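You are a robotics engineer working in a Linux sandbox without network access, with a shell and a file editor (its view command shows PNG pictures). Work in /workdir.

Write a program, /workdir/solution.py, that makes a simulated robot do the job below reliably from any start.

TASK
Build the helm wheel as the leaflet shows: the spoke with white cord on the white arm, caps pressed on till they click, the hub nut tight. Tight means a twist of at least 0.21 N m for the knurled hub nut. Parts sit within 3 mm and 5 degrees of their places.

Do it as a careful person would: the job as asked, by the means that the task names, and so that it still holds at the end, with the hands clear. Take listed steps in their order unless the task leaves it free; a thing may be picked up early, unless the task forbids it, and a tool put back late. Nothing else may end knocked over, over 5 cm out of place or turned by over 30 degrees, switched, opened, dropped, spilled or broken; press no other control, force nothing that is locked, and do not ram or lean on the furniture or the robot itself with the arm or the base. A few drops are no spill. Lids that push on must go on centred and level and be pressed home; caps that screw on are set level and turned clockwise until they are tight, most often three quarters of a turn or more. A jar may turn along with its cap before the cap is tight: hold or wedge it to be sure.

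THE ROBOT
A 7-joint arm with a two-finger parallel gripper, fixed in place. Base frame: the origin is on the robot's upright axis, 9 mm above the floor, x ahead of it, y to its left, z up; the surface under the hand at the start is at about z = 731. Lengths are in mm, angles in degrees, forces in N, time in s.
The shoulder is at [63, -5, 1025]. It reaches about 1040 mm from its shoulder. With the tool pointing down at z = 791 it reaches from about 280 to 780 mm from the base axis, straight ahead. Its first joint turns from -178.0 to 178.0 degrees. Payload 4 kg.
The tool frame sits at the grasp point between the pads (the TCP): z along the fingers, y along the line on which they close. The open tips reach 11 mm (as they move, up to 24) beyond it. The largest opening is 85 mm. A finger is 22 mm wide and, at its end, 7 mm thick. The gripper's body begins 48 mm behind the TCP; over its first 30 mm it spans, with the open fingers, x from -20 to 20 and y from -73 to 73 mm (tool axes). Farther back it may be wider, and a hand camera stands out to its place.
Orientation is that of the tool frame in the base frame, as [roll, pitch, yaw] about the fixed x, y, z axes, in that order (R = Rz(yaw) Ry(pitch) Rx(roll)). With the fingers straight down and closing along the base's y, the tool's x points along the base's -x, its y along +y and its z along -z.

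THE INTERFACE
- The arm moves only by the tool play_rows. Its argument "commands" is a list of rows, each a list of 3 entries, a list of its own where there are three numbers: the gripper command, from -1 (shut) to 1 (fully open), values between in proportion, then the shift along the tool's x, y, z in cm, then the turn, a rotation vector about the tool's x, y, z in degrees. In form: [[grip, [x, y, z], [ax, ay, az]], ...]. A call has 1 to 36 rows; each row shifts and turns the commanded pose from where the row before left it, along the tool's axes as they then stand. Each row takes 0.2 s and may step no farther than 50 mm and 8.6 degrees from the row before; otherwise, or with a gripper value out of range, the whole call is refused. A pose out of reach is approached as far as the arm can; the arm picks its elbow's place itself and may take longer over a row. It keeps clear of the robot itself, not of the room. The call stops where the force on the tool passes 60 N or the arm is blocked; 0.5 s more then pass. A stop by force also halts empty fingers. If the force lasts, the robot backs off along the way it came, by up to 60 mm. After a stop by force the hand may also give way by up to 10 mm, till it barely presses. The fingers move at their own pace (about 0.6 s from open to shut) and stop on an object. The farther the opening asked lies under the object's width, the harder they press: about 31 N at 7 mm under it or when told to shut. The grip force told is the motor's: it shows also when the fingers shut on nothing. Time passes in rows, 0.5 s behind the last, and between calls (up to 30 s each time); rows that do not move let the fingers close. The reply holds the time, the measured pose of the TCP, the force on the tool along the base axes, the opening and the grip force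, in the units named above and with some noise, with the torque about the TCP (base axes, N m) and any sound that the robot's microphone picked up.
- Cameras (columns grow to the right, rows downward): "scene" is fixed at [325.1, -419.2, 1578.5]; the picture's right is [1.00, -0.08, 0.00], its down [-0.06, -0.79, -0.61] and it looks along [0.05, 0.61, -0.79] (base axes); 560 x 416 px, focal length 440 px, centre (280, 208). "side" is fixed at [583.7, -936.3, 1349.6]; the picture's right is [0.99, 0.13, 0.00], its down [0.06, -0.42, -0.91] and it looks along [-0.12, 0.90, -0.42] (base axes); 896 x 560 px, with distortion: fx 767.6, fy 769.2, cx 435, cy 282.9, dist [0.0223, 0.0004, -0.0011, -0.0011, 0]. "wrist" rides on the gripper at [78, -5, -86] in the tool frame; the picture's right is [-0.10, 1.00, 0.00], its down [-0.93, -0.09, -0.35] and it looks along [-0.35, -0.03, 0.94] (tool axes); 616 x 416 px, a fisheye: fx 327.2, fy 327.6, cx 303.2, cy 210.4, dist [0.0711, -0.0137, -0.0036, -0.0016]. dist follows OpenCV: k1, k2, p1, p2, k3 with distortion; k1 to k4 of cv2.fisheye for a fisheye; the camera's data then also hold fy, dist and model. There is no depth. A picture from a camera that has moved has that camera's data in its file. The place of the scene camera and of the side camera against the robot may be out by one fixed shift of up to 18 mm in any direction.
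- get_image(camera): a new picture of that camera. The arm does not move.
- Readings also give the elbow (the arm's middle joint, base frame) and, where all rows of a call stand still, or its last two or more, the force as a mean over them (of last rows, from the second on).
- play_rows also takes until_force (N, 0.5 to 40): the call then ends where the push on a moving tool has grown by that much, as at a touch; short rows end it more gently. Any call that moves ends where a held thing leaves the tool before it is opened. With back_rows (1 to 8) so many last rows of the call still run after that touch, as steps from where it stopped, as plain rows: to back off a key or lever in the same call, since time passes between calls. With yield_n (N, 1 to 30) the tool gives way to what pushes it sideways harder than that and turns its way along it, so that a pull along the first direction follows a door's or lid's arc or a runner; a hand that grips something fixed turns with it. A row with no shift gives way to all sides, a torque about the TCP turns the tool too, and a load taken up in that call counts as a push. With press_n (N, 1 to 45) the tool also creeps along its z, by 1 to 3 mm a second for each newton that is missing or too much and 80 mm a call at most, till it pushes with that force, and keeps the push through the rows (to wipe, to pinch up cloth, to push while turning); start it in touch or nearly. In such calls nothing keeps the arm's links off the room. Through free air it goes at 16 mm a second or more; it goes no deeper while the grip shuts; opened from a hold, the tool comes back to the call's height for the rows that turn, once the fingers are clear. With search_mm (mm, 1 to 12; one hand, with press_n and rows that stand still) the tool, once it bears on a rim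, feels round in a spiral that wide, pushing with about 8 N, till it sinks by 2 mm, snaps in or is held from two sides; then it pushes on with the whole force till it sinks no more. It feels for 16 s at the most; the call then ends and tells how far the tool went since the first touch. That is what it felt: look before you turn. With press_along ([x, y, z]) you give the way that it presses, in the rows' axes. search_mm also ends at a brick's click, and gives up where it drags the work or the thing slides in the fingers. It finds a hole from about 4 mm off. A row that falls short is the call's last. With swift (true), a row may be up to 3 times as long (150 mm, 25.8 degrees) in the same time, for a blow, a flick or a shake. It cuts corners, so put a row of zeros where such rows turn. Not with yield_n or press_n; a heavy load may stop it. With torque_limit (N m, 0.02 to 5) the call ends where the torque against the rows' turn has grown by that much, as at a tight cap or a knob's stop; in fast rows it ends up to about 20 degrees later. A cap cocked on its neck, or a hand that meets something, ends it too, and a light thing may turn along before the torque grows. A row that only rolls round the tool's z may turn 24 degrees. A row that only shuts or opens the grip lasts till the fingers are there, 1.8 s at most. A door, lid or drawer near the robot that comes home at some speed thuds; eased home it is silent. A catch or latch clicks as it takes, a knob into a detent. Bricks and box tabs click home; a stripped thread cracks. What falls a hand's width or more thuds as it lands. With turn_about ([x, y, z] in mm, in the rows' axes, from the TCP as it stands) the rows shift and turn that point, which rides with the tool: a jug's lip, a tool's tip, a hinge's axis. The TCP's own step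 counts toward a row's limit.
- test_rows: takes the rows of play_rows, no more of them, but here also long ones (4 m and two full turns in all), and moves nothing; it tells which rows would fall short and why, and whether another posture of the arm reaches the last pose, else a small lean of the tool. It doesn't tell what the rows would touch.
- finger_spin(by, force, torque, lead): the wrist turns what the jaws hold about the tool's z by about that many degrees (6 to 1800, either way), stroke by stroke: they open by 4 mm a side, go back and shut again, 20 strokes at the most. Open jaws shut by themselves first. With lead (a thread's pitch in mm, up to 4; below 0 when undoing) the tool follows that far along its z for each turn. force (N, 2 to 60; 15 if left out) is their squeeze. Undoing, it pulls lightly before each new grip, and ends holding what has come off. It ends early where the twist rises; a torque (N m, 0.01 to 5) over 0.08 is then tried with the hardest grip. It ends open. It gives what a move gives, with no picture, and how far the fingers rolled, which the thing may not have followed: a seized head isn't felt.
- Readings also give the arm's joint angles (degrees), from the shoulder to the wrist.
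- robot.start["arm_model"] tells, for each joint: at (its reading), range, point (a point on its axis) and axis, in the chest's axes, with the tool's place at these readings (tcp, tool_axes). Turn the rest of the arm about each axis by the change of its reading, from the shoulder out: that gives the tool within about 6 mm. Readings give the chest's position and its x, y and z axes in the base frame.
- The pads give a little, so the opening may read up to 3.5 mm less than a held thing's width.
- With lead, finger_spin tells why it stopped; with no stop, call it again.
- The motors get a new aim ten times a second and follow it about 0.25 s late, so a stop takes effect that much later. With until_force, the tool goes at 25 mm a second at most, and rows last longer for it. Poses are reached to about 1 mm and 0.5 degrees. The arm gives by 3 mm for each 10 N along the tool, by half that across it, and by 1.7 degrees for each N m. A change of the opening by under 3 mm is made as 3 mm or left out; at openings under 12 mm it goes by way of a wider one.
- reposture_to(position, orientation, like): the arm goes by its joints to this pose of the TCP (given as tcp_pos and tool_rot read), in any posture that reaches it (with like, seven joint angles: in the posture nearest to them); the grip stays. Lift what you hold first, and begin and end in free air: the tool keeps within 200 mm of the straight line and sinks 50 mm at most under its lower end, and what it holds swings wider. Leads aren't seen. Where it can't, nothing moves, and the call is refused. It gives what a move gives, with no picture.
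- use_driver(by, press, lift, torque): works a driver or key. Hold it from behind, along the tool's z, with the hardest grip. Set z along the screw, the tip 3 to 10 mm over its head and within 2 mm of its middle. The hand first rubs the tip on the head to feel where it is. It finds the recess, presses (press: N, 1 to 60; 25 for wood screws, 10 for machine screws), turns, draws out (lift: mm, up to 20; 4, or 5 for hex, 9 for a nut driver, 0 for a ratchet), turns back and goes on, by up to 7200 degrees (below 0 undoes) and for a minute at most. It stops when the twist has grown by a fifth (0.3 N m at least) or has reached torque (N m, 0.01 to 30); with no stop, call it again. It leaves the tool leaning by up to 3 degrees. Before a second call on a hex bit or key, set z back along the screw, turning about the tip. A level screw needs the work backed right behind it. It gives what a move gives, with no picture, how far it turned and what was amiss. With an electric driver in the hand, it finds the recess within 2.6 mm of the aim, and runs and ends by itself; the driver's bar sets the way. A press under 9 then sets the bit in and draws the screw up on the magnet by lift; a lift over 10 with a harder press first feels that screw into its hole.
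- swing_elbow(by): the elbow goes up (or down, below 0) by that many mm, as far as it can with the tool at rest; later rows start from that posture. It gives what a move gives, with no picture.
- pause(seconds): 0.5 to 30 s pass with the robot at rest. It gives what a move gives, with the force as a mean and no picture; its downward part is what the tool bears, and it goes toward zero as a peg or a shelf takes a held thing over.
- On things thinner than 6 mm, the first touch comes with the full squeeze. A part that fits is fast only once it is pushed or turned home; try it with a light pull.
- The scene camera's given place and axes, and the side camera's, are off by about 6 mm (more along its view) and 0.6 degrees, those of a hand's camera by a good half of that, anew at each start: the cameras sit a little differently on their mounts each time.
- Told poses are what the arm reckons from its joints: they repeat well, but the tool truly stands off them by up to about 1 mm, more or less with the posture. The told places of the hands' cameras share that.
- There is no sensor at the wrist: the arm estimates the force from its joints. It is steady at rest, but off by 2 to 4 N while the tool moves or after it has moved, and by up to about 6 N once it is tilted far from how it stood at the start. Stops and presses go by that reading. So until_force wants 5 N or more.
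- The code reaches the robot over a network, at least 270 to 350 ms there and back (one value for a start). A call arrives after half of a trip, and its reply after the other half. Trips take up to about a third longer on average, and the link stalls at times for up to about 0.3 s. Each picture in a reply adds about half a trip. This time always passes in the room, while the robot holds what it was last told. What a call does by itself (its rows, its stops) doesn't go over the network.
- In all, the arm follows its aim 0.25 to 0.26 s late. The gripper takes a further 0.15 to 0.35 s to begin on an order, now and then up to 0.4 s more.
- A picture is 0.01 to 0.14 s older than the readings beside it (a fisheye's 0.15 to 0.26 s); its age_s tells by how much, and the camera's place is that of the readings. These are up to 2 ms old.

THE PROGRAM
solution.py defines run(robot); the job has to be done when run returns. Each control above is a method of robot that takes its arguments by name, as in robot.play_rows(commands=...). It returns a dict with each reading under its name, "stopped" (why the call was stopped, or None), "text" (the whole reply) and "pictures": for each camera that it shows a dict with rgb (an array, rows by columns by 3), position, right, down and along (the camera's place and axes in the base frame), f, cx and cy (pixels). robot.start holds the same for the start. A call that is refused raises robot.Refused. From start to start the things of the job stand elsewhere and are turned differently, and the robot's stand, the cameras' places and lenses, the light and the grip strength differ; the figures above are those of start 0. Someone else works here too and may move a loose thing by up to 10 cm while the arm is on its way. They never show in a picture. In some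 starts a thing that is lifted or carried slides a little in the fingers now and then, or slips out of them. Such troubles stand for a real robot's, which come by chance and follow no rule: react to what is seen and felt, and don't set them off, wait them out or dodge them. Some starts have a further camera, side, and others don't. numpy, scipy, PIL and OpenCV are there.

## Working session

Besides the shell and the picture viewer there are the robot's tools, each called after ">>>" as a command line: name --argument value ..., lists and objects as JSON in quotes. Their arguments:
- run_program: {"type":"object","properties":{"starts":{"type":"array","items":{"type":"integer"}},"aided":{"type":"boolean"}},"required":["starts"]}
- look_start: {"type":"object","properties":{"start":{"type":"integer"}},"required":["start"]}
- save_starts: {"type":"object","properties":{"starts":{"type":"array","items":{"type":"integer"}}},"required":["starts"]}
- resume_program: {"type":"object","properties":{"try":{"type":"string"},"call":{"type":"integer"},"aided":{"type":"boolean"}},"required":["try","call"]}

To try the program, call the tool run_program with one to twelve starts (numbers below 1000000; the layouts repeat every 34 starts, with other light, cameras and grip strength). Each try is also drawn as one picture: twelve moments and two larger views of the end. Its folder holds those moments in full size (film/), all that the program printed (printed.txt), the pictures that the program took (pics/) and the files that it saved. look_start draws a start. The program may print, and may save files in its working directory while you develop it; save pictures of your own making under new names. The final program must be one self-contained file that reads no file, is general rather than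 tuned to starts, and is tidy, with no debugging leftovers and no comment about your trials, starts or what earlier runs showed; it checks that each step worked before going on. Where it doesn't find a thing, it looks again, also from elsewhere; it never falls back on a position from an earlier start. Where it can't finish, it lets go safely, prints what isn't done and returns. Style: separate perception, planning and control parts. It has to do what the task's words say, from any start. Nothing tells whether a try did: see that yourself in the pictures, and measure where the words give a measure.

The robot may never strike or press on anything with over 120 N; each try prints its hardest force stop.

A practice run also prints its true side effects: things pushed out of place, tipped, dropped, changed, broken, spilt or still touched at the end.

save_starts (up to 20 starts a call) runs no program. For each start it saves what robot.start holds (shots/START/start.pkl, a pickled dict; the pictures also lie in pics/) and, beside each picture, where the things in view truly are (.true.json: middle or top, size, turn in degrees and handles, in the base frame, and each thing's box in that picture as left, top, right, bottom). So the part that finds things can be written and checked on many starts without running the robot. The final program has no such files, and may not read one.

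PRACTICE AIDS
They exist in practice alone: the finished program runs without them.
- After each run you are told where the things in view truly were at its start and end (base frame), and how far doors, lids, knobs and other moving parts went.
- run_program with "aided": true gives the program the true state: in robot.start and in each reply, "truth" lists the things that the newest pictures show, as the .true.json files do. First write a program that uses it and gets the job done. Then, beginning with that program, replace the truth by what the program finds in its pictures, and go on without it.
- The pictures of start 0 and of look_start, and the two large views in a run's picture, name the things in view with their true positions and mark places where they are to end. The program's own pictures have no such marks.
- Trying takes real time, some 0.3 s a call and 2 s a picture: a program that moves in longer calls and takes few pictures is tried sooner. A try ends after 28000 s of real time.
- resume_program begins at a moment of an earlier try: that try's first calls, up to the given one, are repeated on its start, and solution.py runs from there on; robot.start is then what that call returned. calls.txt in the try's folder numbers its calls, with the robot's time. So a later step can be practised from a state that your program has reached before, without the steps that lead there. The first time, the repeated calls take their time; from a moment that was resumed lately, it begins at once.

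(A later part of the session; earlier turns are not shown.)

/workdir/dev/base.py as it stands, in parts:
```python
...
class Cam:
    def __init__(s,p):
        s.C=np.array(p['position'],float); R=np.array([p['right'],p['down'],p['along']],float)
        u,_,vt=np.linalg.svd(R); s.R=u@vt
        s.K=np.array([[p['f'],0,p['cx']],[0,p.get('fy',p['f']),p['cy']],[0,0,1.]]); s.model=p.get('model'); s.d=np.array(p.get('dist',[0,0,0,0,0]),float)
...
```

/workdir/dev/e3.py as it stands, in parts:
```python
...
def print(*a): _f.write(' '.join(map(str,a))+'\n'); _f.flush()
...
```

```bash
cd /workdir; mkdir -p src
cat > src/a_shapes.py <<'E'
"""Builds the helm wheel: king spoke, spokes, rim pieces, pin caps, hub plate, hub nut.

Lengths are in mm and angles in degrees. A pose is a 4 x 4 matrix in the base frame.
The file has five parts: shapes, perception, planning, control and the job itself.
"""
from dataclasses import dataclass

import cv2
import numpy as np
from scipy import ndimage
from scipy.optimize import least_squares
from scipy.spatial.transform import Rotation


# ======================================================================================
# Shapes: poses, and what the things of the kit look like
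# ======================================================================================

def pose(x=0.0, y=0.0, z=0.0, yaw=0.0):
    return twist([x, y, z, 0, 0, yaw])


def twist(six):
    """The pose with this shift and this rotation vector."""
    out = np.eye(4)
    out[:3, :3] = Rotation.from_rotvec(six[3:], degrees=True).as_matrix()
    out[:3, 3] = six[:3]
    return out


def untwist(matrix):
    return np.r_[matrix[:3, 3], Rotation.from_matrix(matrix[:3, :3]).as_rotvec(degrees=True)]


def inverse(matrix):
    return np.linalg.inv(matrix)


def apply(matrix, points):
    return np.asarray(points, float) @ matrix[:3, :3].T + matrix[:3, 3]


def raised(matrix, height):
    return pose(z=height) @ matrix


def heading(vector):
    return float(np.degrees(np.arctan2(vector[1], vector[0])))


def yaw_of(matrix):
    return heading(matrix[:2, 0])


def wrap(angle):
    return (angle + 180.0) % 360.0 - 180.0


def direction(angle):
    angle = np.radians(angle)
    return np.stack([np.cos(angle), np.sin(angle), np.zeros_like(angle)], -1)


def unit(vectors):
    return vectors / np.maximum(np.linalg.norm(vectors, axis=-1, keepdims=True), 1e-9)


UP = np.array([0.0, 0.0, 1.0])

BASE_THICK = 4.0            # the flat part of the wheel frame
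WOOD_THICK = 20.0
PIN_CIRCLE = 120.0
INNER_PIN_CIRCLE = 34.0
OUTER_PIN_TOP = 32.0
STUD_TOP = 54.0
HOLE_MOUTH = 4.5
RIM_HOLE_ANGLE = 16.0
RIM_END_GAP = 10.4          # from the middle of a spoke to the end of a rim piece
NECK = [(-70, 6.5), (-67, 9), (-62, 6.8), (-56, 8.3), (-49, 9.3), (-42, 8.9), (-34, 7.7),
        (-25, 6.8), (-20, 9), (-17, 6.5)]
HANDLE = [(17, 6.5), (20, 9), (26, 6.8), (36, 7.4), (48, 8.8), (59, 9.5), (66, 9.2), (72, 8),
          (76, 6.2), (79, 3.2), (80, 0)]
CORD = (31.0, 55.0)         # where the white cord lies along the king spoke
CAP_PROFILE = [(0, 8), (10, 8), (11.5, 7.2), (13, 5), (13.8, 2.5), (14, 0)]
NUT_PROFILE = [(0, 15), (14, 15), (14.5, 13.5), (18, 12.3), (22, 9), (25, 4.5), (26, 0)]
PLATE_PROFILE = [(0, 45), (2, 45), (5, 14), (16, 14)]
SHEET_WIDTH, SHEET_HEIGHT, SHEET_LEAN, STAND_DEPTH = 420.0, 297.0, 32.0, 185.0


class Shape:
    """A rigid thing in its own axes, z up from its foot.

    `edges` samples its sharp edges (point, normals of the two faces), `skin` its round
    faces (point, normal), and `inside` tells which points lie within it.
    """

    def __init__(self, inside, top):
        self.inside, self.top = inside, top
        self.edges, self.skin = np.zeros((0, 3, 3)), np.zeros((0, 2, 3))

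    def add_edge(self, points, first, second):
        new = np.stack(np.broadcast_arrays(points, first, second), 1)
        self.edges = np.concatenate([self.edges, new])

    def add_wall(self, points, normals, low, high):
        """The upper and, unless `low` is None, the lower edge of an upright wall."""
        self.add_edge(points + high * UP, normals, UP)
        if low is not None:
            self.add_edge(points + low * UP, normals, -UP)

    def add_arc(self, centre, radius, low, high, span=(0, 360), hollow=False, step=2.0):
        count = max(int(np.radians(span[1] - span[0]) * radius / step), 4)
        out = direction(span[0] + (np.arange(count) + 0.5) / count * (span[1] - span[0]))
        self.add_wall(np.r_[centre, 0] + radius * out, -out if hollow else out, low, high)

    def add_side(self, start, end, low, high, step=2.0):
        """A straight wall that has the material on its left."""
        start, end = np.r_[start[:2], 0.0], np.r_[end[:2], 0.0]
        count = max(int(np.linalg.norm(end - start) / step), 2)
        points = start + np.outer((np.arange(count) + 0.5) / count, end - start)
        self.add_wall(points, np.cross(unit(end - start), UP), low, high)

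    def add_turned(self, profile, place=np.eye(4), step=1.5):
        """A turned face, given as (height, radius) along the z of `place`."""
        out = direction(np.arange(0, 360, 6.0))
        for first, second in zip(np.array(profile[:-1], float), np.array(profile[1:], float)):
            rise, growth = unit(second - first)
            count = max(round(np.linalg.norm(second - first) / step), 1)
            for share in (np.arange(count) + 0.5) / count:
                height, radius = first + share * (second - first)
                points = apply(place, radius * out + height * UP)
                normals = (rise * out - growth * UP) @ place[:3, :3].T
                self.skin = np.concatenate([self.skin, np.stack([points, normals], 1)])

    def joined(self, other, place):
        """This shape with another one set on it."""
        back, mine = inverse(place), self.inside
        both = Shape(lambda p: mine(p) | other.inside(apply(back, p)),
                     max(self.top, other.top + place[2, 3]))
        for name in ("edges", "skin"):
            moved = getattr(other, name) @ place[:3, :3].T
            moved[:, 0] += place[:3, 3]
            setattr(both, name, np.concatenate([getattr(self, name), moved]))
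        return both


def within(values, low, high):
    return (values > low) & (values < high)


def radius_at(profile, height):
    return np.interp(height, *zip(*profile), left=0, right=0)


def spoke_shape():
    """Origin under the outer hole, x toward the handle."""
    blocks = [(-98, -70), (-17, 17)]

    def inside(p):
        x, y, z = p[..., 0], p[..., 1], p[..., 2] - WOOD_THICK / 2
        square = (abs(y) < 10) & (abs(z) < 10) & (within(x, *blocks[0]) | within(x, *blocks[1]))
        return square | (np.hypot(y, z) < radius_at(NECK + HANDLE, x))

    shape = Shape(inside, WOOD_THICK)
    for start, end in blocks:
        corners = [(start, -10), (end, -10), (end, 10), (start, 10)]
        for k in range(4):
            shape.add_side(corners[k - 1], corners[k], 0, WOOD_THICK)
    for x in (0, INNER_PIN_CIRCLE - PIN_CIRCLE):
        shape.add_arc((x, 0), HOLE_MOUTH, None, WOOD_THICK, hollow=True)
    for profile in (NECK[1:-1], HANDLE[1:]):
        shape.add_turned(profile, twist([0, 0, WOOD_THICK / 2, 0, 90, 0]), step=2.5)
    return shape


def rim_shape():
    """Origin under the middle of the arc, y toward its outer side."""
    inner, outer, centre = 105.0, 135.0, np.array([0, -PIN_CIRCLE])

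    def inside(p):
        x, y = abs(p[..., 0]), p[..., 1] + PIN_CIRCLE
        return (within(np.hypot(x, y), inner, outer) & within(p[..., 2], 0, WOOD_THICK)
                & (0.5 * y - 0.866 * x > RIM_END_GAP))

    shape, ends = Shape(inside, WOOD_THICK), {}
    for radius in (inner, outer):
        half = 30 - np.degrees(np.arcsin(RIM_END_GAP / radius))
        span = (90 - half, 90 + half)
        shape.add_arc(centre, radius, 0, WOOD_THICK, span, hollow=radius == inner)
        ends[radius] = centre + radius * direction(np.array(span))[:, :2]
    shape.add_side(ends[inner][0], ends[outer][0], 0, WOOD_THICK, step=1.2)
    shape.add_side(ends[outer][1], ends[inner][1], 0, WOOD_THICK, step=1.2)
    for angle in (90 - RIM_HOLE_ANGLE, 90 + RIM_HOLE_ANGLE):
        shape.add_arc(centre + PIN_CIRCLE * direction(angle)[:2], HOLE_MOUTH, None, WOOD_THICK,
                      hollow=True)
    return shape


def turned_solid(profile):
    return Shape(lambda p: np.hypot(p[..., 0], p[..., 1]) < radius_at(profile, p[..., 2]),
                 profile[-1][0])


def domed_shape(profile):
    shape, out = turned_solid(profile), direction(np.arange(0, 360, 8.0))
    shape.add_turned(profile, step=1.0)
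    shape.add_edge(profile[0][1] * out, out, -UP)
    slopes = unit(np.diff(profile, axis=0))
    for (height, radius), below, above in zip(profile[1:], slopes, slopes[1:]):
        shape.add_edge(radius * out + height * UP, below[0] * out - below[1] * UP,
                       above[0] * out - above[1] * UP)
    return shape


def plate_shape():
    shape = turned_solid(PLATE_PROFILE)
    (_, _), (brim, radius), (_, _), (top, boss) = PLATE_PROFILE
    shape.add_arc((0, 0), radius, 0, brim)
    shape.add_arc((0, 0), boss, None, top)
    shape.add_arc((0, 0), 6.7, None, top, hollow=True)
    return shape


def frame_shape():
    """Origin under the stud, x along the white arm."""
    hub, inner, outer, boss = 46.0, 110.0, 134.0, 16.0
    deck = BASE_THICK + WOOD_THICK

    def inside(p):
        x, y, z = p[..., 0], p[..., 1], p[..., 2]
        radius = np.hypot(x, y)
        aside = radius * np.sin((np.arctan2(y, x) + np.pi / 6) % (np.pi / 3) - np.pi / 6)
        flat = (radius < hub) | (radius > inner) | (abs(aside) < 7) | ((abs(y) < 13) & (x > 0))
        return (z > 0) & ((flat & (radius < outer) & (z < BASE_THICK))
                          | ((radius < boss) & (z < deck)) | ((radius < 6) & (z < STUD_TOP)))

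    shape = Shape(inside, STUD_TOP)
    shape.add_arc((0, 0), outer, 0, BASE_THICK, step=3)
    for angle in range(0, 360, 60):
        arm, half = pose(yaw=angle), 13 if angle == 0 else 7
        shape.add_arc((0, 0), inner, 0, BASE_THICK, (angle + 8, angle + 52), hollow=True, step=3)
        shape.add_arc((0, 0), hub, 0, BASE_THICK, (angle + 17, angle + 43))
        shape.add_side(*apply(arm, [(48, -half, 0), (107, -half, 0)]), 0, BASE_THICK, step=3)
        shape.add_side(*apply(arm, [(107, half, 0), (48, half, 0)]), 0, BASE_THICK, step=3)
    return shape


SHAPES = {"spoke": spoke_shape(), "rim": rim_shape(), "cap": domed_shape(CAP_PROFILE),
          "nut": domed_shape(NUT_PROFILE), "plate": plate_shape(), "frame": frame_shape()}
E
cat > src/b1_view.py <<'E'


# ======================================================================================
# Perception
# ======================================================================================

def fingertip(gap):
    """How far the finger tips reach beyond the TCP at this opening."""
    return float(np.interp(gap, [0, 15, 30, 45, 60, 75, 85], [24.3, 24, 23, 21.2, 18.4, 14.5, 11]))


def told_pose(picture):
    """The pose of a picture's camera as the robot tells it: x right, y down, z along."""
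    left, _, right = np.linalg.svd(np.c_[picture["right"], picture["down"], picture["along"]])
    out = np.eye(4)
    out[:3, :3], out[:3, 3] = left @ right, picture["position"]
    return out


class Mount:
    """Where the hand camera sits on the tool: as told, and as found by calibration."""

    def __init__(self, told):
        self.told, self.true = told, told


class View:
    """A picture of the hand camera, with the pose of the tool that took it."""

    def __init__(self, picture, mount, gap):
        self.rgb, self.mount, self.gap = np.asarray(picture["rgb"]), mount, gap
        self.tool = told_pose(picture) @ inverse(mount.told)
        self.focal = np.array([picture["f"], picture.get("fy", picture["f"])])
        self.centre = np.array([picture["cx"], picture["cy"]])
        self.fisheye = picture.get("model") == "fisheye"
        self.dist = np.array(picture.get("dist", np.zeros(5)), float)

    @property
    def camera(self):
        return self.tool @ self.mount.true

    @property
    def eye(self):
        return self.camera[:3, 3]

    def project(self, points):
        x, y, z = np.moveaxis(apply(inverse(self.camera), points), -1, 0)
        if self.fisheye:
            off_axis = np.maximum(np.hypot(x, y), 1e-9)
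            angle = np.minimum(np.arctan2(off_axis, z), 1.4)
            scale = angle * np.polyval(np.r_[self.dist[::-1], 1], angle ** 2) / off_axis
            x, y = x * scale, y * scale
        else:
            k1, k2, p1, p2, k3 = self.dist
            x, y = x / np.maximum(z, 1), y / np.maximum(z, 1)
            r2 = np.minimum(x * x + y * y, 3)
            scale = np.polyval([k3, k2, k1, 1], r2)
            x, y = (x * scale + 2 * p1 * x * y + p2 * (r2 + 2 * x * x),
                    y * scale + 2 * p2 * x * y + p1 * (r2 + 2 * y * y))
        return np.stack([x, y], -1) * self.focal + self.centre

    def colours(self, pixels):
        """The colours at a two-dimensional array of pixels."""
        return cv2.remap(self.rgb.astype(np.float32), pixels.astype(np.float32), None,
                         cv2.INTER_LINEAR, borderMode=cv2.BORDER_REPLICATE)

    def shows(self, points):
        """Which points are in the picture and not behind the fingers."""
        pixels = self.project(points)
        rows, columns = self.rgb.shape[:2]
        shown = within(pixels[..., 0], 4, columns - 5) & within(pixels[..., 1], 4, rows - 5)
        shown &= np.linalg.norm((pixels - self.centre) / self.focal, axis=-1) < 1.05
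        eye = self.mount.true[:3, 3]
        rays = apply(inverse(self.tool), points[shown]) - eye
        rays[abs(rays) < 1e-6] = 1e-6
        half, tip = self.gap / 2, fingertip(self.gap)
        boxes = [((-12.5, half - 1, tip - 40), (12.5, half + 10, tip + 1.5)),
                 ((-10, half, tip - 50), (10, half + 20, tip - 14)),
                 ((-21, half - 4, tip - 62), (21, half + 38, tip - 36)),
                 ((-21, max(half - 24, 0), -90), (21, half + 40, tip - 52))]
        free = np.ones(len(rays), bool)
        for box in boxes:
            for side in (1, -1):
                hits = (np.array(box) * (1, side, 1) - eye)[:, None] / rays
                enter, leave = hits.min(0).max(-1), hits.max(0).min(-1)
                free &= (enter > leave) | (enter > 1)
        shown[shown] = free
        return shown


def hidden_by(shape, place, points, eye):
    """Which points lie behind a thing, seen from the eye."""
    back = inverse(place)
    points, eye = apply(back, points), apply(back, eye)
    rays = unit(eye - points)
    climb = np.maximum(rays[:, 2], 0.25)
    first = np.maximum(-points[:, 2] / climb, 0) + 2.5
    last = np.maximum((shape.top - points[:, 2]) / climb, first)
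    steps = first + np.linspace(0, 1, 24)[:, None] ** 1.5 * (last - first)
    return shape.inside(points + steps[..., None] * rays).any(0)


def outline(shape, place, view, screens=()):
    """Points on the edges that a view shows of a thing, and the edges' directions."""
    eye = apply(inverse(place), view.eye)
    points, first, second = shape.edges.swapaxes(0, 1)
    rays = unit(eye - points)
    facing = np.stack([(first * rays).sum(1), (second * rays).sum(1)])
    sharp = (first * second).sum(1) < 0.3
    keep = (facing.max(0) > 0) & ((facing.min(0) <= 0) | (sharp & (facing.min(0) > 0.15)))
    skin, normals = shape.skin.swapaxes(0, 1)
    rays = unit(eye - skin)
    grazing = within((normals * rays).sum(1), -0.03, 0.06)
    points = np.concatenate([points[keep], skin[grazing]])
    along = unit(np.concatenate([np.cross(first, second)[keep], np.cross(normals, rays)[grazing]]))
    keep = view.shows(apply(place, points))
    for screen in [(shape, place), *screens]:
        keep[keep] = ~hidden_by(*screen, apply(place, points[keep]), view.eye)
    return points[keep], along[keep]


class EdgeScan:
    """How strong an edge the pictures show across each point of a thing's outline."""

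    STEP = 0.5      # pixels between samples
    FAINT = 0.03    # relative change of colour per pixel that counts as an edge

    def __init__(self, shape, place, views, screens, reach):
        self.offsets = np.arange(-reach, reach + 0.01, self.STEP)
        strengths, slopes = [np.zeros((0, len(self.offsets)))], [np.zeros((0, 6))]
        for view in views:
            points, along = outline(shape, place, view, screens)
            if len(points) == 0:
                continue
            pixels = view.project(apply(place, points))
            along = unit(view.project(apply(place, points + 0.1 * along)) - pixels)
            across = along[:, ::-1] * (1, -1)
            lines = pixels[:, None] + self.offsets[:, None] * across[:, None]
            colours = sum(view.colours(lines + k * along[:, None]) for k in (-1.2, 0, 1.2)) / 3
            strengths.append(self.edge_strength(colours))
            moved = [view.project(apply(place @ twist(0.01 * axis), points)) for axis in np.eye(6)]
            slopes.append(((np.array(moved) - pixels) * across).sum(-1).T / 0.01)
        self.strength, self.slope = np.concatenate(strengths), np.concatenate(slopes)

    def edge_strength(self, colours):
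        change = ndimage.gaussian_filter1d(colours, 0.7 / self.STEP, 1, order=1, mode="nearest")
        level = ndimage.gaussian_filter1d(colours, 5 / self.STEP, 1, mode="nearest") + 15
        red, green, blue = np.moveaxis(change / level / self.STEP, -1, 0)
        return np.sqrt(((red + green + blue) / 3) ** 2 + 2 * (red - green) ** 2 + (green - blue) ** 2)

    def best_of(self, moves):
        """The move (a twist) that lays most of the outline on edges."""
        worth = self.strength / (self.strength + 2 * self.FAINT)
        worth = ndimage.gaussian_filter1d(worth, 0.8 / self.STEP, 1)
        index = np.rint((moves @ self.slope.T - self.offsets[0]) / self.STEP).astype(int)
        score = worth[np.arange(len(worth)), np.clip(index, 0, len(self.offsets) - 1)].sum(1)
        return moves[score.argmax()]

    def misses(self, move, tolerance):
        """How far, in pixels, the nearest clear edge lies from each point after a move."""
        left, middle, right = self.strength[:, :-2], self.strength[:, 1:-1], self.strength[:, 2:]
        peak = (middle >= left) & (middle > right) & (middle > self.FAINT)
        shift = 0.5 * (left - right) / np.minimum(left - 2 * middle + right, -1e-9)
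        miss = self.offsets[1:-1] + self.STEP * shift * peak - (self.slope @ move)[:, None]
        worth = peak * middle * np.exp(-0.5 * (miss / tolerance) ** 2)
        best = np.arange(len(miss)), worth.argmax(1)
        return np.where(peak[best], miss[best], 99.0)


@dataclass
class Fit:
    place: np.ndarray
    quality: float      # the share of the outline that lies on edges
    count: int          # how many points of the outline were in view


def move_grid(spans):
    axes = [np.linspace(-span, span, 2 * int(np.ceil(min(span / 0.7, 7))) + 1) for span in spans]
    return np.stack(np.meshgrid(*axes), -1).reshape(-1, 6)


def fit_shape(shape, guess, views, leeway, search=None, screens=()):
    """Lays a thing's outline on the edges in the views.

    `leeway` tells how far off the guess may be along and about the thing's own axes,
    `search` how widely to look for it first, `screens` what else hides it.
    """
    place, stiffness = guess, np.diag(1 / np.maximum(leeway, 1e-3) ** 2)
    if search is not None:
        scan = EdgeScan(shape, place, views, screens, 30)
        if len(scan.slope):
            place = place @ twist(scan.best_of(move_grid(search)))
    for tolerances in ((3, 2.5, 2, 1.5), (1.5, 1.2, 1, 1)):
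        scan, move = EdgeScan(shape, place, views, screens, 9), np.zeros(6)
        if len(scan.slope) < 10:
            return Fit(guess, 0.0, 0)
        drift = untwist(inverse(guess) @ place)
        for tolerance in tolerances:
            miss = scan.misses(move, tolerance)
            weight = 0.5 * np.clip(1 - (miss / (2 * tolerance)) ** 2, 0, 1) ** 2
            pull = scan.slope.T * weight
            move += np.linalg.solve(pull @ scan.slope + stiffness,
                                    pull @ miss - stiffness @ (drift + move))
        place = place @ twist(move)
    return Fit(place, float(np.mean(abs(scan.misses(move, 1)) < 1.2)), len(scan.slope))
E
cat > dev/lib.py <<'E'
import glob,pickle,time,sys
for _f in sorted(glob.glob('/workdir/src/*.py')): exec(compile(open(_f).read(),_f,'exec'))
np.set_printoptions(precision=2,suppress=True,linewidth=170)
STARTS=[0,1,3,4,8,9,12,13,14,16,18,21,22,27,31,32]
def toolpose(p,r):
    T=np.eye(4); T[:3,:3]=Rotation.from_euler('xyz',r,degrees=True).as_matrix(); T[:3,3]=p; return T
KIND={'wheel frame':'frame','king spoke':'spoke','spoke':'spoke','rim piece':'rim','hub plate':'plate','pin cap':'cap','hub nut':'nut'}
def tpose(t):
    k=KIND[t['name']]; T=pose(*t['centre'][:2],t['foot_top_z'][0],t['yaw'])
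    return k,T@pose(*{'spoke':(9,0),'rim':(0,4.7)}.get(k,(0,0)))
def load(s):
    L=pickle.load(open(f'/workdir/data/s{s}.pkl','rb')); meta=L.pop()
    M=[inverse(toolpose(e['pos'],e['rot']))@told_pose(e['pic']) for e in L]
    m=Mount(M[0]@twist(np.mean([untwist(inverse(M[0])@x) for x in M],0)))
    V=[]
    for e in L:
        v=View(e['pic'],m,85); v.tag=e['tag']; v.q=e['q']; V.append(v)
    return V,m,meta
def draw(view,items,zoom=2,crop=None,screens=()):
    im=cv2.resize(view.rgb[...,::-1],None,fx=zoom,fy=zoom,interpolation=cv2.INTER_CUBIC); allp=[]
    for shape,place,*col in items:
        p,_=outline(shape,place,view,screens)
        if not len(p): continue
        px=(view.project(apply(place,p))+.5)*zoom-.5; allp.append(px)
        for x,y in px: cv2.circle(im,(int(round(x)),int(round(y))),1 if zoom>2.5 else 0,col[0] if col else (0,255,0),-1)
    if crop:
        c=(np.concatenate(allp).min(0)+np.concatenate(allp).max(0))/2 if allp else np.array(im.shape[1::-1])/2
        im=cv2.getRectSubPix(im,crop,(float(int(c[0]))+.5,float(int(c[1]))+.5))
    return im
def sheet(ims,n,name='/workdir/tmp/a.png'):
    ims=list(ims)
    while len(ims)%n: ims.append(np.zeros_like(ims[0]))
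    cv2.imwrite(name,np.vstack([np.hstack(ims[k:k+n]) for k in range(0,len(ims),n)]))
E
cat > dev/t_cal.py <<'E'
exec(open('/workdir/dev/lib.py').read())
out={}
for s in STARTS:
    V,m,meta=load(s); k,T=tpose(meta['truth'][0]); t=time.time()
    vs=[v for v in V if v.tag=='frame']
    fits=[fit_shape(SHAPES['frame'],T,[v],[9,9,9,2,2,3],[8,8,6,0,0,0]) for v in vs]
    fits=[fit_shape(SHAPES['frame'],f.place,[v],[9,9,9,2,2,3]) for v,f in zip(vs,fits)]
    rel=[inverse(v.camera)@f.place for v,f in zip(vs,fits)]
    def res(x):
        F=inverse(T@pose(*x[6:]))
        return np.concatenate([untwist(F@v.tool@m.told@twist(x[:6])@r)/[.3,.3,.3,.1,.1,.1] for v,r in zip(vs,rel)]+[x[:6]/[3,3,4,.3,.3,.3]])
    r=least_squares(res,np.zeros(10)); e=r.fun[:-6].reshape(-1,6)*[.3,.3,.3,.1,.1,.1]
    print(s,'q',np.array([f.quality for f in fits]),r.x,'rms',e.std(0),'%.1fs'%(time.time()-t))
    out[s]=(m.told@twist(r.x[:6]),T@pose(*r.x[6:]))
    if s in(1,22): cv2.imwrite(f'/workdir/tmp/f{s}.png',draw(vs[1],[(SHAPES['frame'],fits[1].place)],3,(900,900)))
pickle.dump(out,open('/workdir/data/cal.pkl','wb'))
sheet([cv2.imread(f'/workdir/tmp/f{s}.png') for s in (1,22)],2)
E
python3 dev/t_cal.py
```

```text
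0 q [0.96 0.96 0.97 0.97 0.96] [-0.07  0.68  1.6   0.12 -0.45  0.01  1.17 -1.28 -2.37 -0.38] rms [0.13 0.16 0.14 0.05 0.02 0.02] 0.8s
1 q [0.96 0.94 0.95 0.93 0.96] [ 1.45 -1.82  3.51  0.09 -0.05  0.13  0.46 -1.06 -1.47  0.03] rms [0.16 0.12 0.32 0.03 0.04 0.07] 0.7s
3 q [0.97 0.95 0.95 0.97 0.95] [-2.12 -0.53  3.78  0.   -0.17 -0.11 -0.31 -0.82 -1.95  0.39] rms [0.05 0.1  0.18 0.04 0.01 0.01] 0.6s
4 q [0.95 0.96 0.94 0.95 0.97] [-1.09 -4.93 -3.13  0.05 -0.04  0.2  -0.39 -0.63 -1.5  -0.38] rms [0.14 0.02 0.26 0.05 0.03 0.04] 0.7s
8 q [0.98 0.97 0.97 0.95 0.96] [ 2.86 -2.73 -2.75  0.22 -0.05  0.07 -0.4   0.75 -1.77 -0.13] rms [0.04 0.07 0.23 0.03 0.03 0.02] 0.6s
9 q [0.95 0.95 0.95 0.95 0.96] [ 1.48 -2.15 -1.49 -0.18  0.05 -0.03  0.43  0.61 -0.31 -0.15] rms [0.06 0.08 0.27 0.05 0.04 0.01] 0.6s
12 q [0.96 0.94 0.95 0.92 0.96] [-3.24 -3.85 -2.62  0.34 -0.24  0.28  0.29 -1.36 -0.57 -0.31] rms [0.16 0.12 0.19 0.03 0.04 0.05] 0.7s
13 q [0.97 0.97 0.97 0.95 0.95] [ 0.    1.8  -3.66  0.16  0.26  0.04 -0.41  0.36 -2.9  -0.03] rms [0.1  0.12 0.18 0.05 0.02 0.04] 0.7s
14 q [0.95 0.96 0.93 0.93 0.96] [ 5.83 -1.    2.16  0.1   0.19 -0.17 -0.33 -0.58 -0.57  0.25] rms [0.15 0.12 0.15 0.04 0.03 0.02] 0.7s
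16 q [0.98 0.98 0.98 0.98 0.95] [ 5.25  0.67  0.66  0.38 -0.11  0.08  0.8   0.71 -0.84  0.43] rms [0.23 0.65 1.07 0.64 0.2  0.06] 0.6s
18 q [0.   0.95 0.96 0.95 0.93] [ -0.59  -1.41   9.89   0.24  -0.3    0.69   0.01  -2.28 -15.7   -1.18] rms [1.29 0.95 3.65 0.12 0.3  0.21] 0.3s
21 q [0.95 0.92 0.94 0.92 0.95] [ 1.41  1.14  2.39  0.46 -0.23  0.09  0.67 -0.14 -0.96  0.31] rms [0.06 0.07 0.22 0.05 0.05 0.03] 0.7s
22 q [0.98 0.96 0.96 0.96 0.97] [-0.43 -6.34 -1.57  0.03 -0.16 -0.    0.28 -0.98 -2.26 -0.64] rms [0.19 0.13 0.35 0.05 0.04 0.02] 0.7s
27 q [1.   0.97 0.97 0.98 0.95] [ 1.76 -0.7  -0.49 -0.28  0.28  0.31 -0.43  0.46 -0.87 -0.13] rms [0.42 0.09 0.48 0.18 0.19 0.03] 0.4s
31 q [0.96 0.93 0.95 0.95 0.92] [-2.33  0.65 -6.53  0.15  0.12  0.    0.41  0.2  -2.24 -0.38] rms [0.07 0.11 0.22 0.05 0.04 0.04] 0.6s
32 q [0.99 0.96 0.97 0.96 0.95] [-0.05 -1.27 -1.08  0.19  0.05  0.11 -1.23  0.6  -5.07 -0.53] rms [0.3  0.35 1.16 0.18 0.43 0.05] 0.4s
```

View /workdir/tmp/a.png

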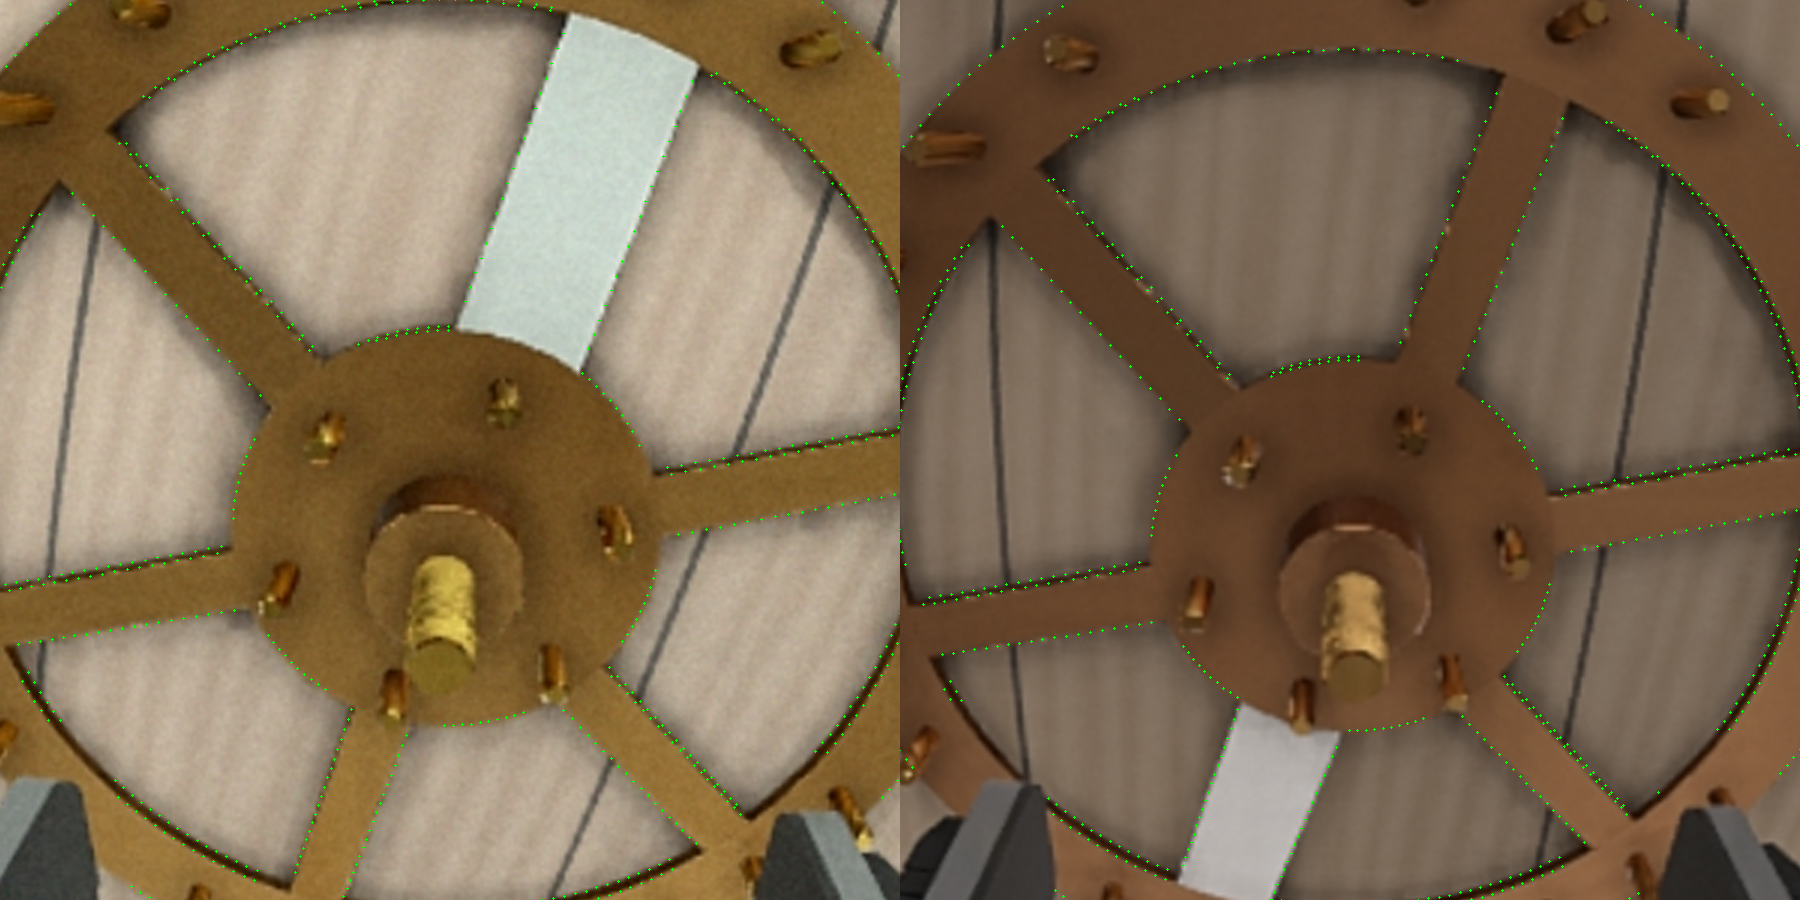

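```bash
cd /workdir; cat > dev/t_dim.py <<'E'
exec(open('/workdir/dev/lib.py').read())
cal=pickle.load(open('data/cal.pkl','rb'))
for s in (16,18): V,m,meta=load(s); print(s,meta['start']['joint angles'],V[0].q,V[11].q)
GOOD=[0,1,3,4,8,9,12,13,14,21,22,31]
F=SHAPES['frame']; acc={}
for s in GOOD:
    V,m,meta=load(s); m.true,T=cal[s]; T0=tpose(meta['truth'][0])[1]
    vs=[v for v in V if v.tag=='frame']+[V[1],V[2],V[8]]
    fits=[fit_shape(F,T,[v],[3,3,3,.3,.3,1]) for v in vs]
    rel=[inverse(v.camera)@f.place for v,f in zip(vs,fits)]
    def sc(r,k): r=r.copy(); r[:3,3]*=1+k/100; return r
    def res(x):
        G=inverse(T0@pose(*x[6:10]))
        return np.concatenate([untwist(G@v.tool@m.told@twist(x[:6])@sc(r,x[10]))/[.3,.3,.3,.1,.1,.1] for v,r in zip(vs,rel)]+[x[:6]/[3,3,4,.3,.3,.3]])
    r=least_squares(res,np.zeros(11)); print(s,r.x,(r.fun[:-6].reshape(-1,6)*[.3,.3,.3,.1,.1,.1]).std(0))
    for v,f in zip(vs[:5],fits):
        P,A=outline(F,f.place,v); S=EdgeScan(F,f.place,[v],(),9); miss=S.misses(np.zeros(6),1.5)
        idx=np.array([np.argmin(((F.edges[:,0]-p)**2).sum(1)) for p in P]); N=F.edges[idx,1]
        mm=miss/(S.slope[:,:3]*N).sum(1); R=np.hypot(P[:,0],P[:,1]); fac=(unit(apply(inverse(f.place),v.eye)-P)*N).sum(1)
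        for p,r_,d,fa in zip(P,R,mm,fac):
            if abs(d)>2: continue
            k=('R%d'%round(r_) if min(abs(r_-np.array([46,110,134])))<.01 else 'white' if abs(abs(p[1])-13)<.01 else 'arm','bot' if p[2]<1 else 'top','occl' if fa<-.05 else 'side' if fa>.4 else 'mid')
            acc.setdefault(k,[]).append(d)
for k in sorted(acc): print(k,len(acc[k]),'%.2f %.2f'%(np.median(acc[k]),np.std(acc[k])))
E
python3 dev/t_dim.py
```

```text
16 [-2.9, 13.7, 31.0, 87.2, -7.1, 81.1, -145.7] [19.5, 61.5, 123.7, 93.8, -56.1, 117.1, -175.4] [19.7, 62.3, 125.7, 97.4, -56.2, 117.2, -175.8]
18 [-59.0, 19.1, 0.4, 89.1, -0.1, 71.8, -120.6] [11.1, 57.5, 133.5, 108.7, -41.7, 117.5, -175.4] [12.4, 58.3, 135.4, 111.9, -41.7, 117.3, -175.7]
0 [-0.07  1.48  1.8   0.12 -0.38 -0.09  1.07 -1.32  0.01 -0.25 -1.18] [0.31 0.24 0.4  0.1  0.13 0.07]
1 [ 1.39 -1.13  3.45  0.03 -0.03  0.15  0.46 -0.97  0.9   0.02 -1.05] [0.3  0.21 0.23 0.05 0.14 0.07]
3 [-1.97  0.29  3.77  0.   -0.17 -0.05 -0.37 -0.86  0.46  0.35 -1.07] [0.2  0.26 0.22 0.11 0.06 0.04]
4 [-1.34 -4.09 -3.05  0.02  0.02  0.21 -0.39 -0.58  1.02 -0.38 -1.09] [0.22 0.15 0.24 0.06 0.12 0.05]
8 [ 2.62 -1.9  -2.77  0.18  0.03 -0.13 -0.44  0.71  0.89  0.08 -1.08] [0.17 0.16 0.22 0.06 0.13 0.03]
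9 [ 1.31 -1.15 -1.67 -0.17  0.13 -0.23  0.41  0.61  2.4   0.09 -1.13] [0.24 0.11 0.22 0.05 0.03 0.05]
12 [-3.03 -3.14 -2.6   0.31 -0.27  0.34  0.24 -1.34  1.82 -0.36 -1.04] [0.19 0.26 0.3  0.07 0.07 0.04]
13 [-0.03  2.93 -4.41  0.12  0.3   0.05 -0.46  0.25  0.64 -0.   -1.17] [0.27 0.23 0.31 0.13 0.12 0.07]
14 [ 5.72 -0.54  2.76  0.06  0.26 -0.22 -0.27 -0.62  1.15  0.32 -1.04] [0.24 0.19 0.23 0.1  0.13 0.04]
21 [ 1.38  1.55  3.64  0.44 -0.23  0.13  0.68 -0.14  0.21  0.29 -1.13] [0.2  0.2  0.28 0.09 0.11 0.06]
22 [-0.73 -5.5  -1.18  0.   -0.06 -0.15  0.21 -1.03  0.13 -0.43 -1.24] [0.3  0.29 0.36 0.11 0.14 0.06]
31 [-2.21  1.53 -6.3   0.15  0.11  0.09  0.43  0.24  0.3  -0.46 -1.19] [0.29 0.1  0.35 0.05 0.1  0.03]
('R110', 'bot', 'mid') 4487 0.19 0.46
('R110', 'bot', 'side') 4922 0.01 0.15
('R110', 'top', 'mid') 3678 0.09 0.45
('R110', 'top', 'side') 4869 0.12 0.22
('R134', 'top', 'occl') 13280 0.07 0.37
('R46', 'bot', 'mid') 1026 0.17 0.30
('R46', 'top', 'mid') 535 0.30 0.43
('R46', 'top', 'occl') 2330 0.31 0.17
('arm', 'bot', 'mid') 5336 -0.02 0.41
('arm', 'top', 'mid') 4104 0.05 0.54
('arm', 'top', 'occl') 5316 -0.09 0.25
('white', 'bot', 'mid') 983 -0.41 0.45
('white', 'top', 'mid') 704 0.29 0.24
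('white', 'top', 'occl') 1139 0.05 0.14
```

```bash
cd /workdir; sed -i 's/hub, inner, outer, boss = 46.0, 110.0, 134.0, 16.0/hub, inner, outer, boss = 45.8, 108.7, 132.6, 16.0/' src/a_shapes.py; sed -i 's/\[46,110,134\]/[45.8,108.7,132.6]/; /^for s in (16,18)/d' dev/t_dim.py; python3 dev/t_cal.py | cut -c30-; python3 dev/t_dim.py | cut -c1-80| sed -n '1,5p;13,$p'; cat > dev/t_pin.py <<'E'
exec(open('/workdir/dev/lib.py').read())
cal=pickle.load(open('data/cal.pkl','rb'))
GOOD=[0,1,3,4,8,9,12,13,14,21,22,31]; F=SHAPES['frame']; obs=[]
for s in GOOD:
    V,m,meta=load(s); m.true,T=cal[s]
    for v in V:
        if v.tag=='frame': obs.append((v,fit_shape(F,T,[v],[3,3,3,.3,.3,1]).place))
# billboard stacks: upright plane through the pin, facing the camera
ims=[]
for name,r,angs in [('inner',34.5,range(0,360,60)),('outer',121,range(0,360,60)),('rim',121,[a+d for a in range(0,360,60) for d in(-14,14)]),('stud',0,[0])]:
  for lo,hi in ((18,28),(30,40),(42,55)):
    acc=[];an=[]
    for v,T in obs:
        for a in angs:
            p=apply(T,r*direction(a)); d=v.eye-(p+[0,0,25]); ang=np.degrees(np.arctan2(np.hypot(*d[:2]),d[2]))
            if not lo<ang<hi or not v.shows(np.array([p,p+[0,0,35]])).all(): continue
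            t=unit(np.cross(UP,d)); X,Z=np.meshgrid(np.arange(-9,9,.1),np.arange(70,-5,-.1))
            acc.append(v.colours(v.project(p+X[...,None]*t+Z[...,None]*UP))); an.append(ang)
    if not acc: continue
    im=np.clip(np.mean(acc,0)*1.5,0,255).astype(np.uint8)[...,::-1].copy()
    for z in range(0,70,10): cv2.line(im,(0,700-z*10),(20,700-z*10),(0,255,0))
    for x in (-3,0,3): cv2.line(im,(90+x*10,735),(90+x*10,750),(0,255,0))
    cv2.putText(im,'%s %.0f n%d'%(name,np.mean(an),len(an)),(2,20),0,.5,(255,255,255)); ims.append(im)
top=np.hstack(ims)
row=[]
for z in (4,18,22,30):
    acc=[]
    for v,T in obs:
        for a in range(0,360,60):
            X,Y=np.meshgrid(np.arange(20,140,.15),np.arange(35,-8,-.15)); P=apply(T@pose(yaw=a),np.stack([X,Y,X*0+z],-1))
            if v.shows(P[::40,::40]).all(): acc.append(v.colours(v.project(P)))
    g=np.mean(acc,0); im=np.clip((g-g.mean((0,1)))*4+128,0,255).astype(np.uint8)[...,::-1].copy()
    for x,y in [(34,0),(121,0),(121*direction(14))[:2]]: cv2.drawMarker(im,(round((x-20)/.15),round((35-y)/.15)),(0,255,0),0,8)
    row.append(im)
bot=np.vstack([np.hstack(row[:2]),np.hstack(row[2:])]); W=max(top.shape[1],bot.shape[1])
cv2.imwrite('tmp/a.png',np.vstack([np.pad(i,((0,0),(0,W-i.shape[1]),(0,0))) for i in (top,bot)]))
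E
python3 dev/t_pin.py
```

```text
] [-0.    1.21  2.63  0.14 -0.43 -0.01  1.19 -1.27 -0.9  -0.37] rms [0.13 0.17 0.23 0.05 0.02 0.02] 0.7s
] [ 1.35 -1.23  4.49  0.1  -0.04  0.12  0.44 -1.06 -0.02  0.03] rms [0.14 0.12 0.16 0.04 0.04 0.06] 0.6s
] [-2.06 -0.2   4.92  0.01 -0.18 -0.1  -0.3  -0.8  -0.66  0.38] rms [0.05 0.12 0.11 0.05 0.02 0.01] 0.6s
] [-1.19 -4.51 -2.    0.05 -0.04  0.21 -0.38 -0.64 -0.06 -0.39] rms [0.14 0.02 0.07 0.05 0.03 0.04] 0.7s
] [ 2.77 -2.32 -1.48  0.23 -0.04  0.05 -0.38  0.76 -0.46 -0.11] rms [0.04 0.07 0.08 0.02 0.03 0.03] 0.7s
] [ 1.47 -1.63 -0.46 -0.17  0.06 -0.03  0.43  0.62  1.13 -0.13] rms [0.07 0.07 0.04 0.06 0.04 0.01] 0.6s
5] [-3.07 -3.48 -1.47  0.35 -0.24  0.27  0.28 -1.35  0.84 -0.29] rms [0.16 0.13 0.15 0.02 0.04 0.04] 0.6s
4] [-0.03  2.26 -2.56  0.17  0.26  0.04 -0.41  0.36 -1.44 -0.03] rms [0.11 0.11 0.12 0.04 0.02 0.04] 0.6s
4] [ 5.87 -0.66  3.47  0.1   0.19 -0.17 -0.32 -0.56  0.63  0.26] rms [0.15 0.11 0.15 0.04 0.03 0.02] 0.6s
6] [ 4.73  0.64  0.54  0.27 -0.1   0.1   0.27  0.25  2.24  0.42] rms [0.1  0.08 0.31 0.5  0.11 0.05] 0.5s
3] [ 0.48  0.33  6.24  0.31 -0.43  0.41  0.16 -0.81 -9.72 -1.01] rms [0.81 0.48 2.62 0.13 0.39 0.23] 0.4s
4] [ 1.42  1.73  3.41  0.47 -0.24  0.09  0.68 -0.14  0.52  0.33] rms [0.05 0.06 0.09 0.05 0.06 0.03] 0.7s
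6] [-0.47 -5.75 -0.45  0.04 -0.16 -0.    0.28 -0.96 -0.87 -0.63] rms [0.19 0.15 0.19 0.05 0.04 0.02] 0.6s
5] [ 2.03 -0.87 -0.41 -0.25  0.15  0.27  0.25 -0.44  1.89 -0.14] rms [0.15 0.1  0.27 0.32 0.24 0.03] 0.4s
3] [-2.24  1.09 -5.31  0.16  0.12 -0.    0.41  0.19 -0.87 -0.37] rms [0.08 0.1  0.21 0.05 0.05 0.02] 0.7s
7] [-0.12 -1.56 -1.74  0.06  0.06  0.08 -0.26  0.09 -1.25 -0.51] rms [0.08 0.14 0.39 0.17 0.34 0.05] 0.4s
0 [-0.15  1.62  1.72  0.13 -0.36 -0.09  1.1  -1.31  0.2  -0.26 -0.16] [0.31 0.27
1 [ 1.4  -1.04  3.43  0.04 -0.03  0.15  0.45 -0.97  1.02  0.01 -0.02] [0.31 0.21
3 [-1.98  0.32  3.87  0.01 -0.17 -0.05 -0.37 -0.85  0.44  0.36 -0.04] [0.2  0.27
4 [-1.38 -4.14 -2.94  0.02  0.02  0.21 -0.38 -0.59  0.96 -0.37 -0.06] [0.23 0.16
8 [ 2.54 -1.88 -2.73  0.18  0.05 -0.13 -0.43  0.72  0.92  0.08 -0.05] [0.17 0.17
('R109', 'bot', 'mid') 4338 0.09 0.42
('R109', 'bot', 'side') 4740 -0.11 0.15
('R109', 'top', 'mid') 3542 0.00 0.47
('R109', 'top', 'side') 4660 0.03 0.23
('R133', 'top', 'occl') 13142 0.02 0.37
('R46', 'bot', 'mid') 1015 -0.12 0.30
('R46', 'top', 'mid') 534 0.03 0.43
('R46', 'top', 'occl') 2337 -0.01 0.17
('arm', 'bot', 'mid') 5332 -0.09 0.40
('arm', 'top', 'mid') 4079 0.01 0.54
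('arm', 'top', 'occl') 5312 -0.17 0.25
('white', 'bot', 'mid') 962 -0.56 0.45
('white', 'top', 'mid') 722 0.14 0.23
('white', 'top', 'occl') 1139 -0.09 0.13
```

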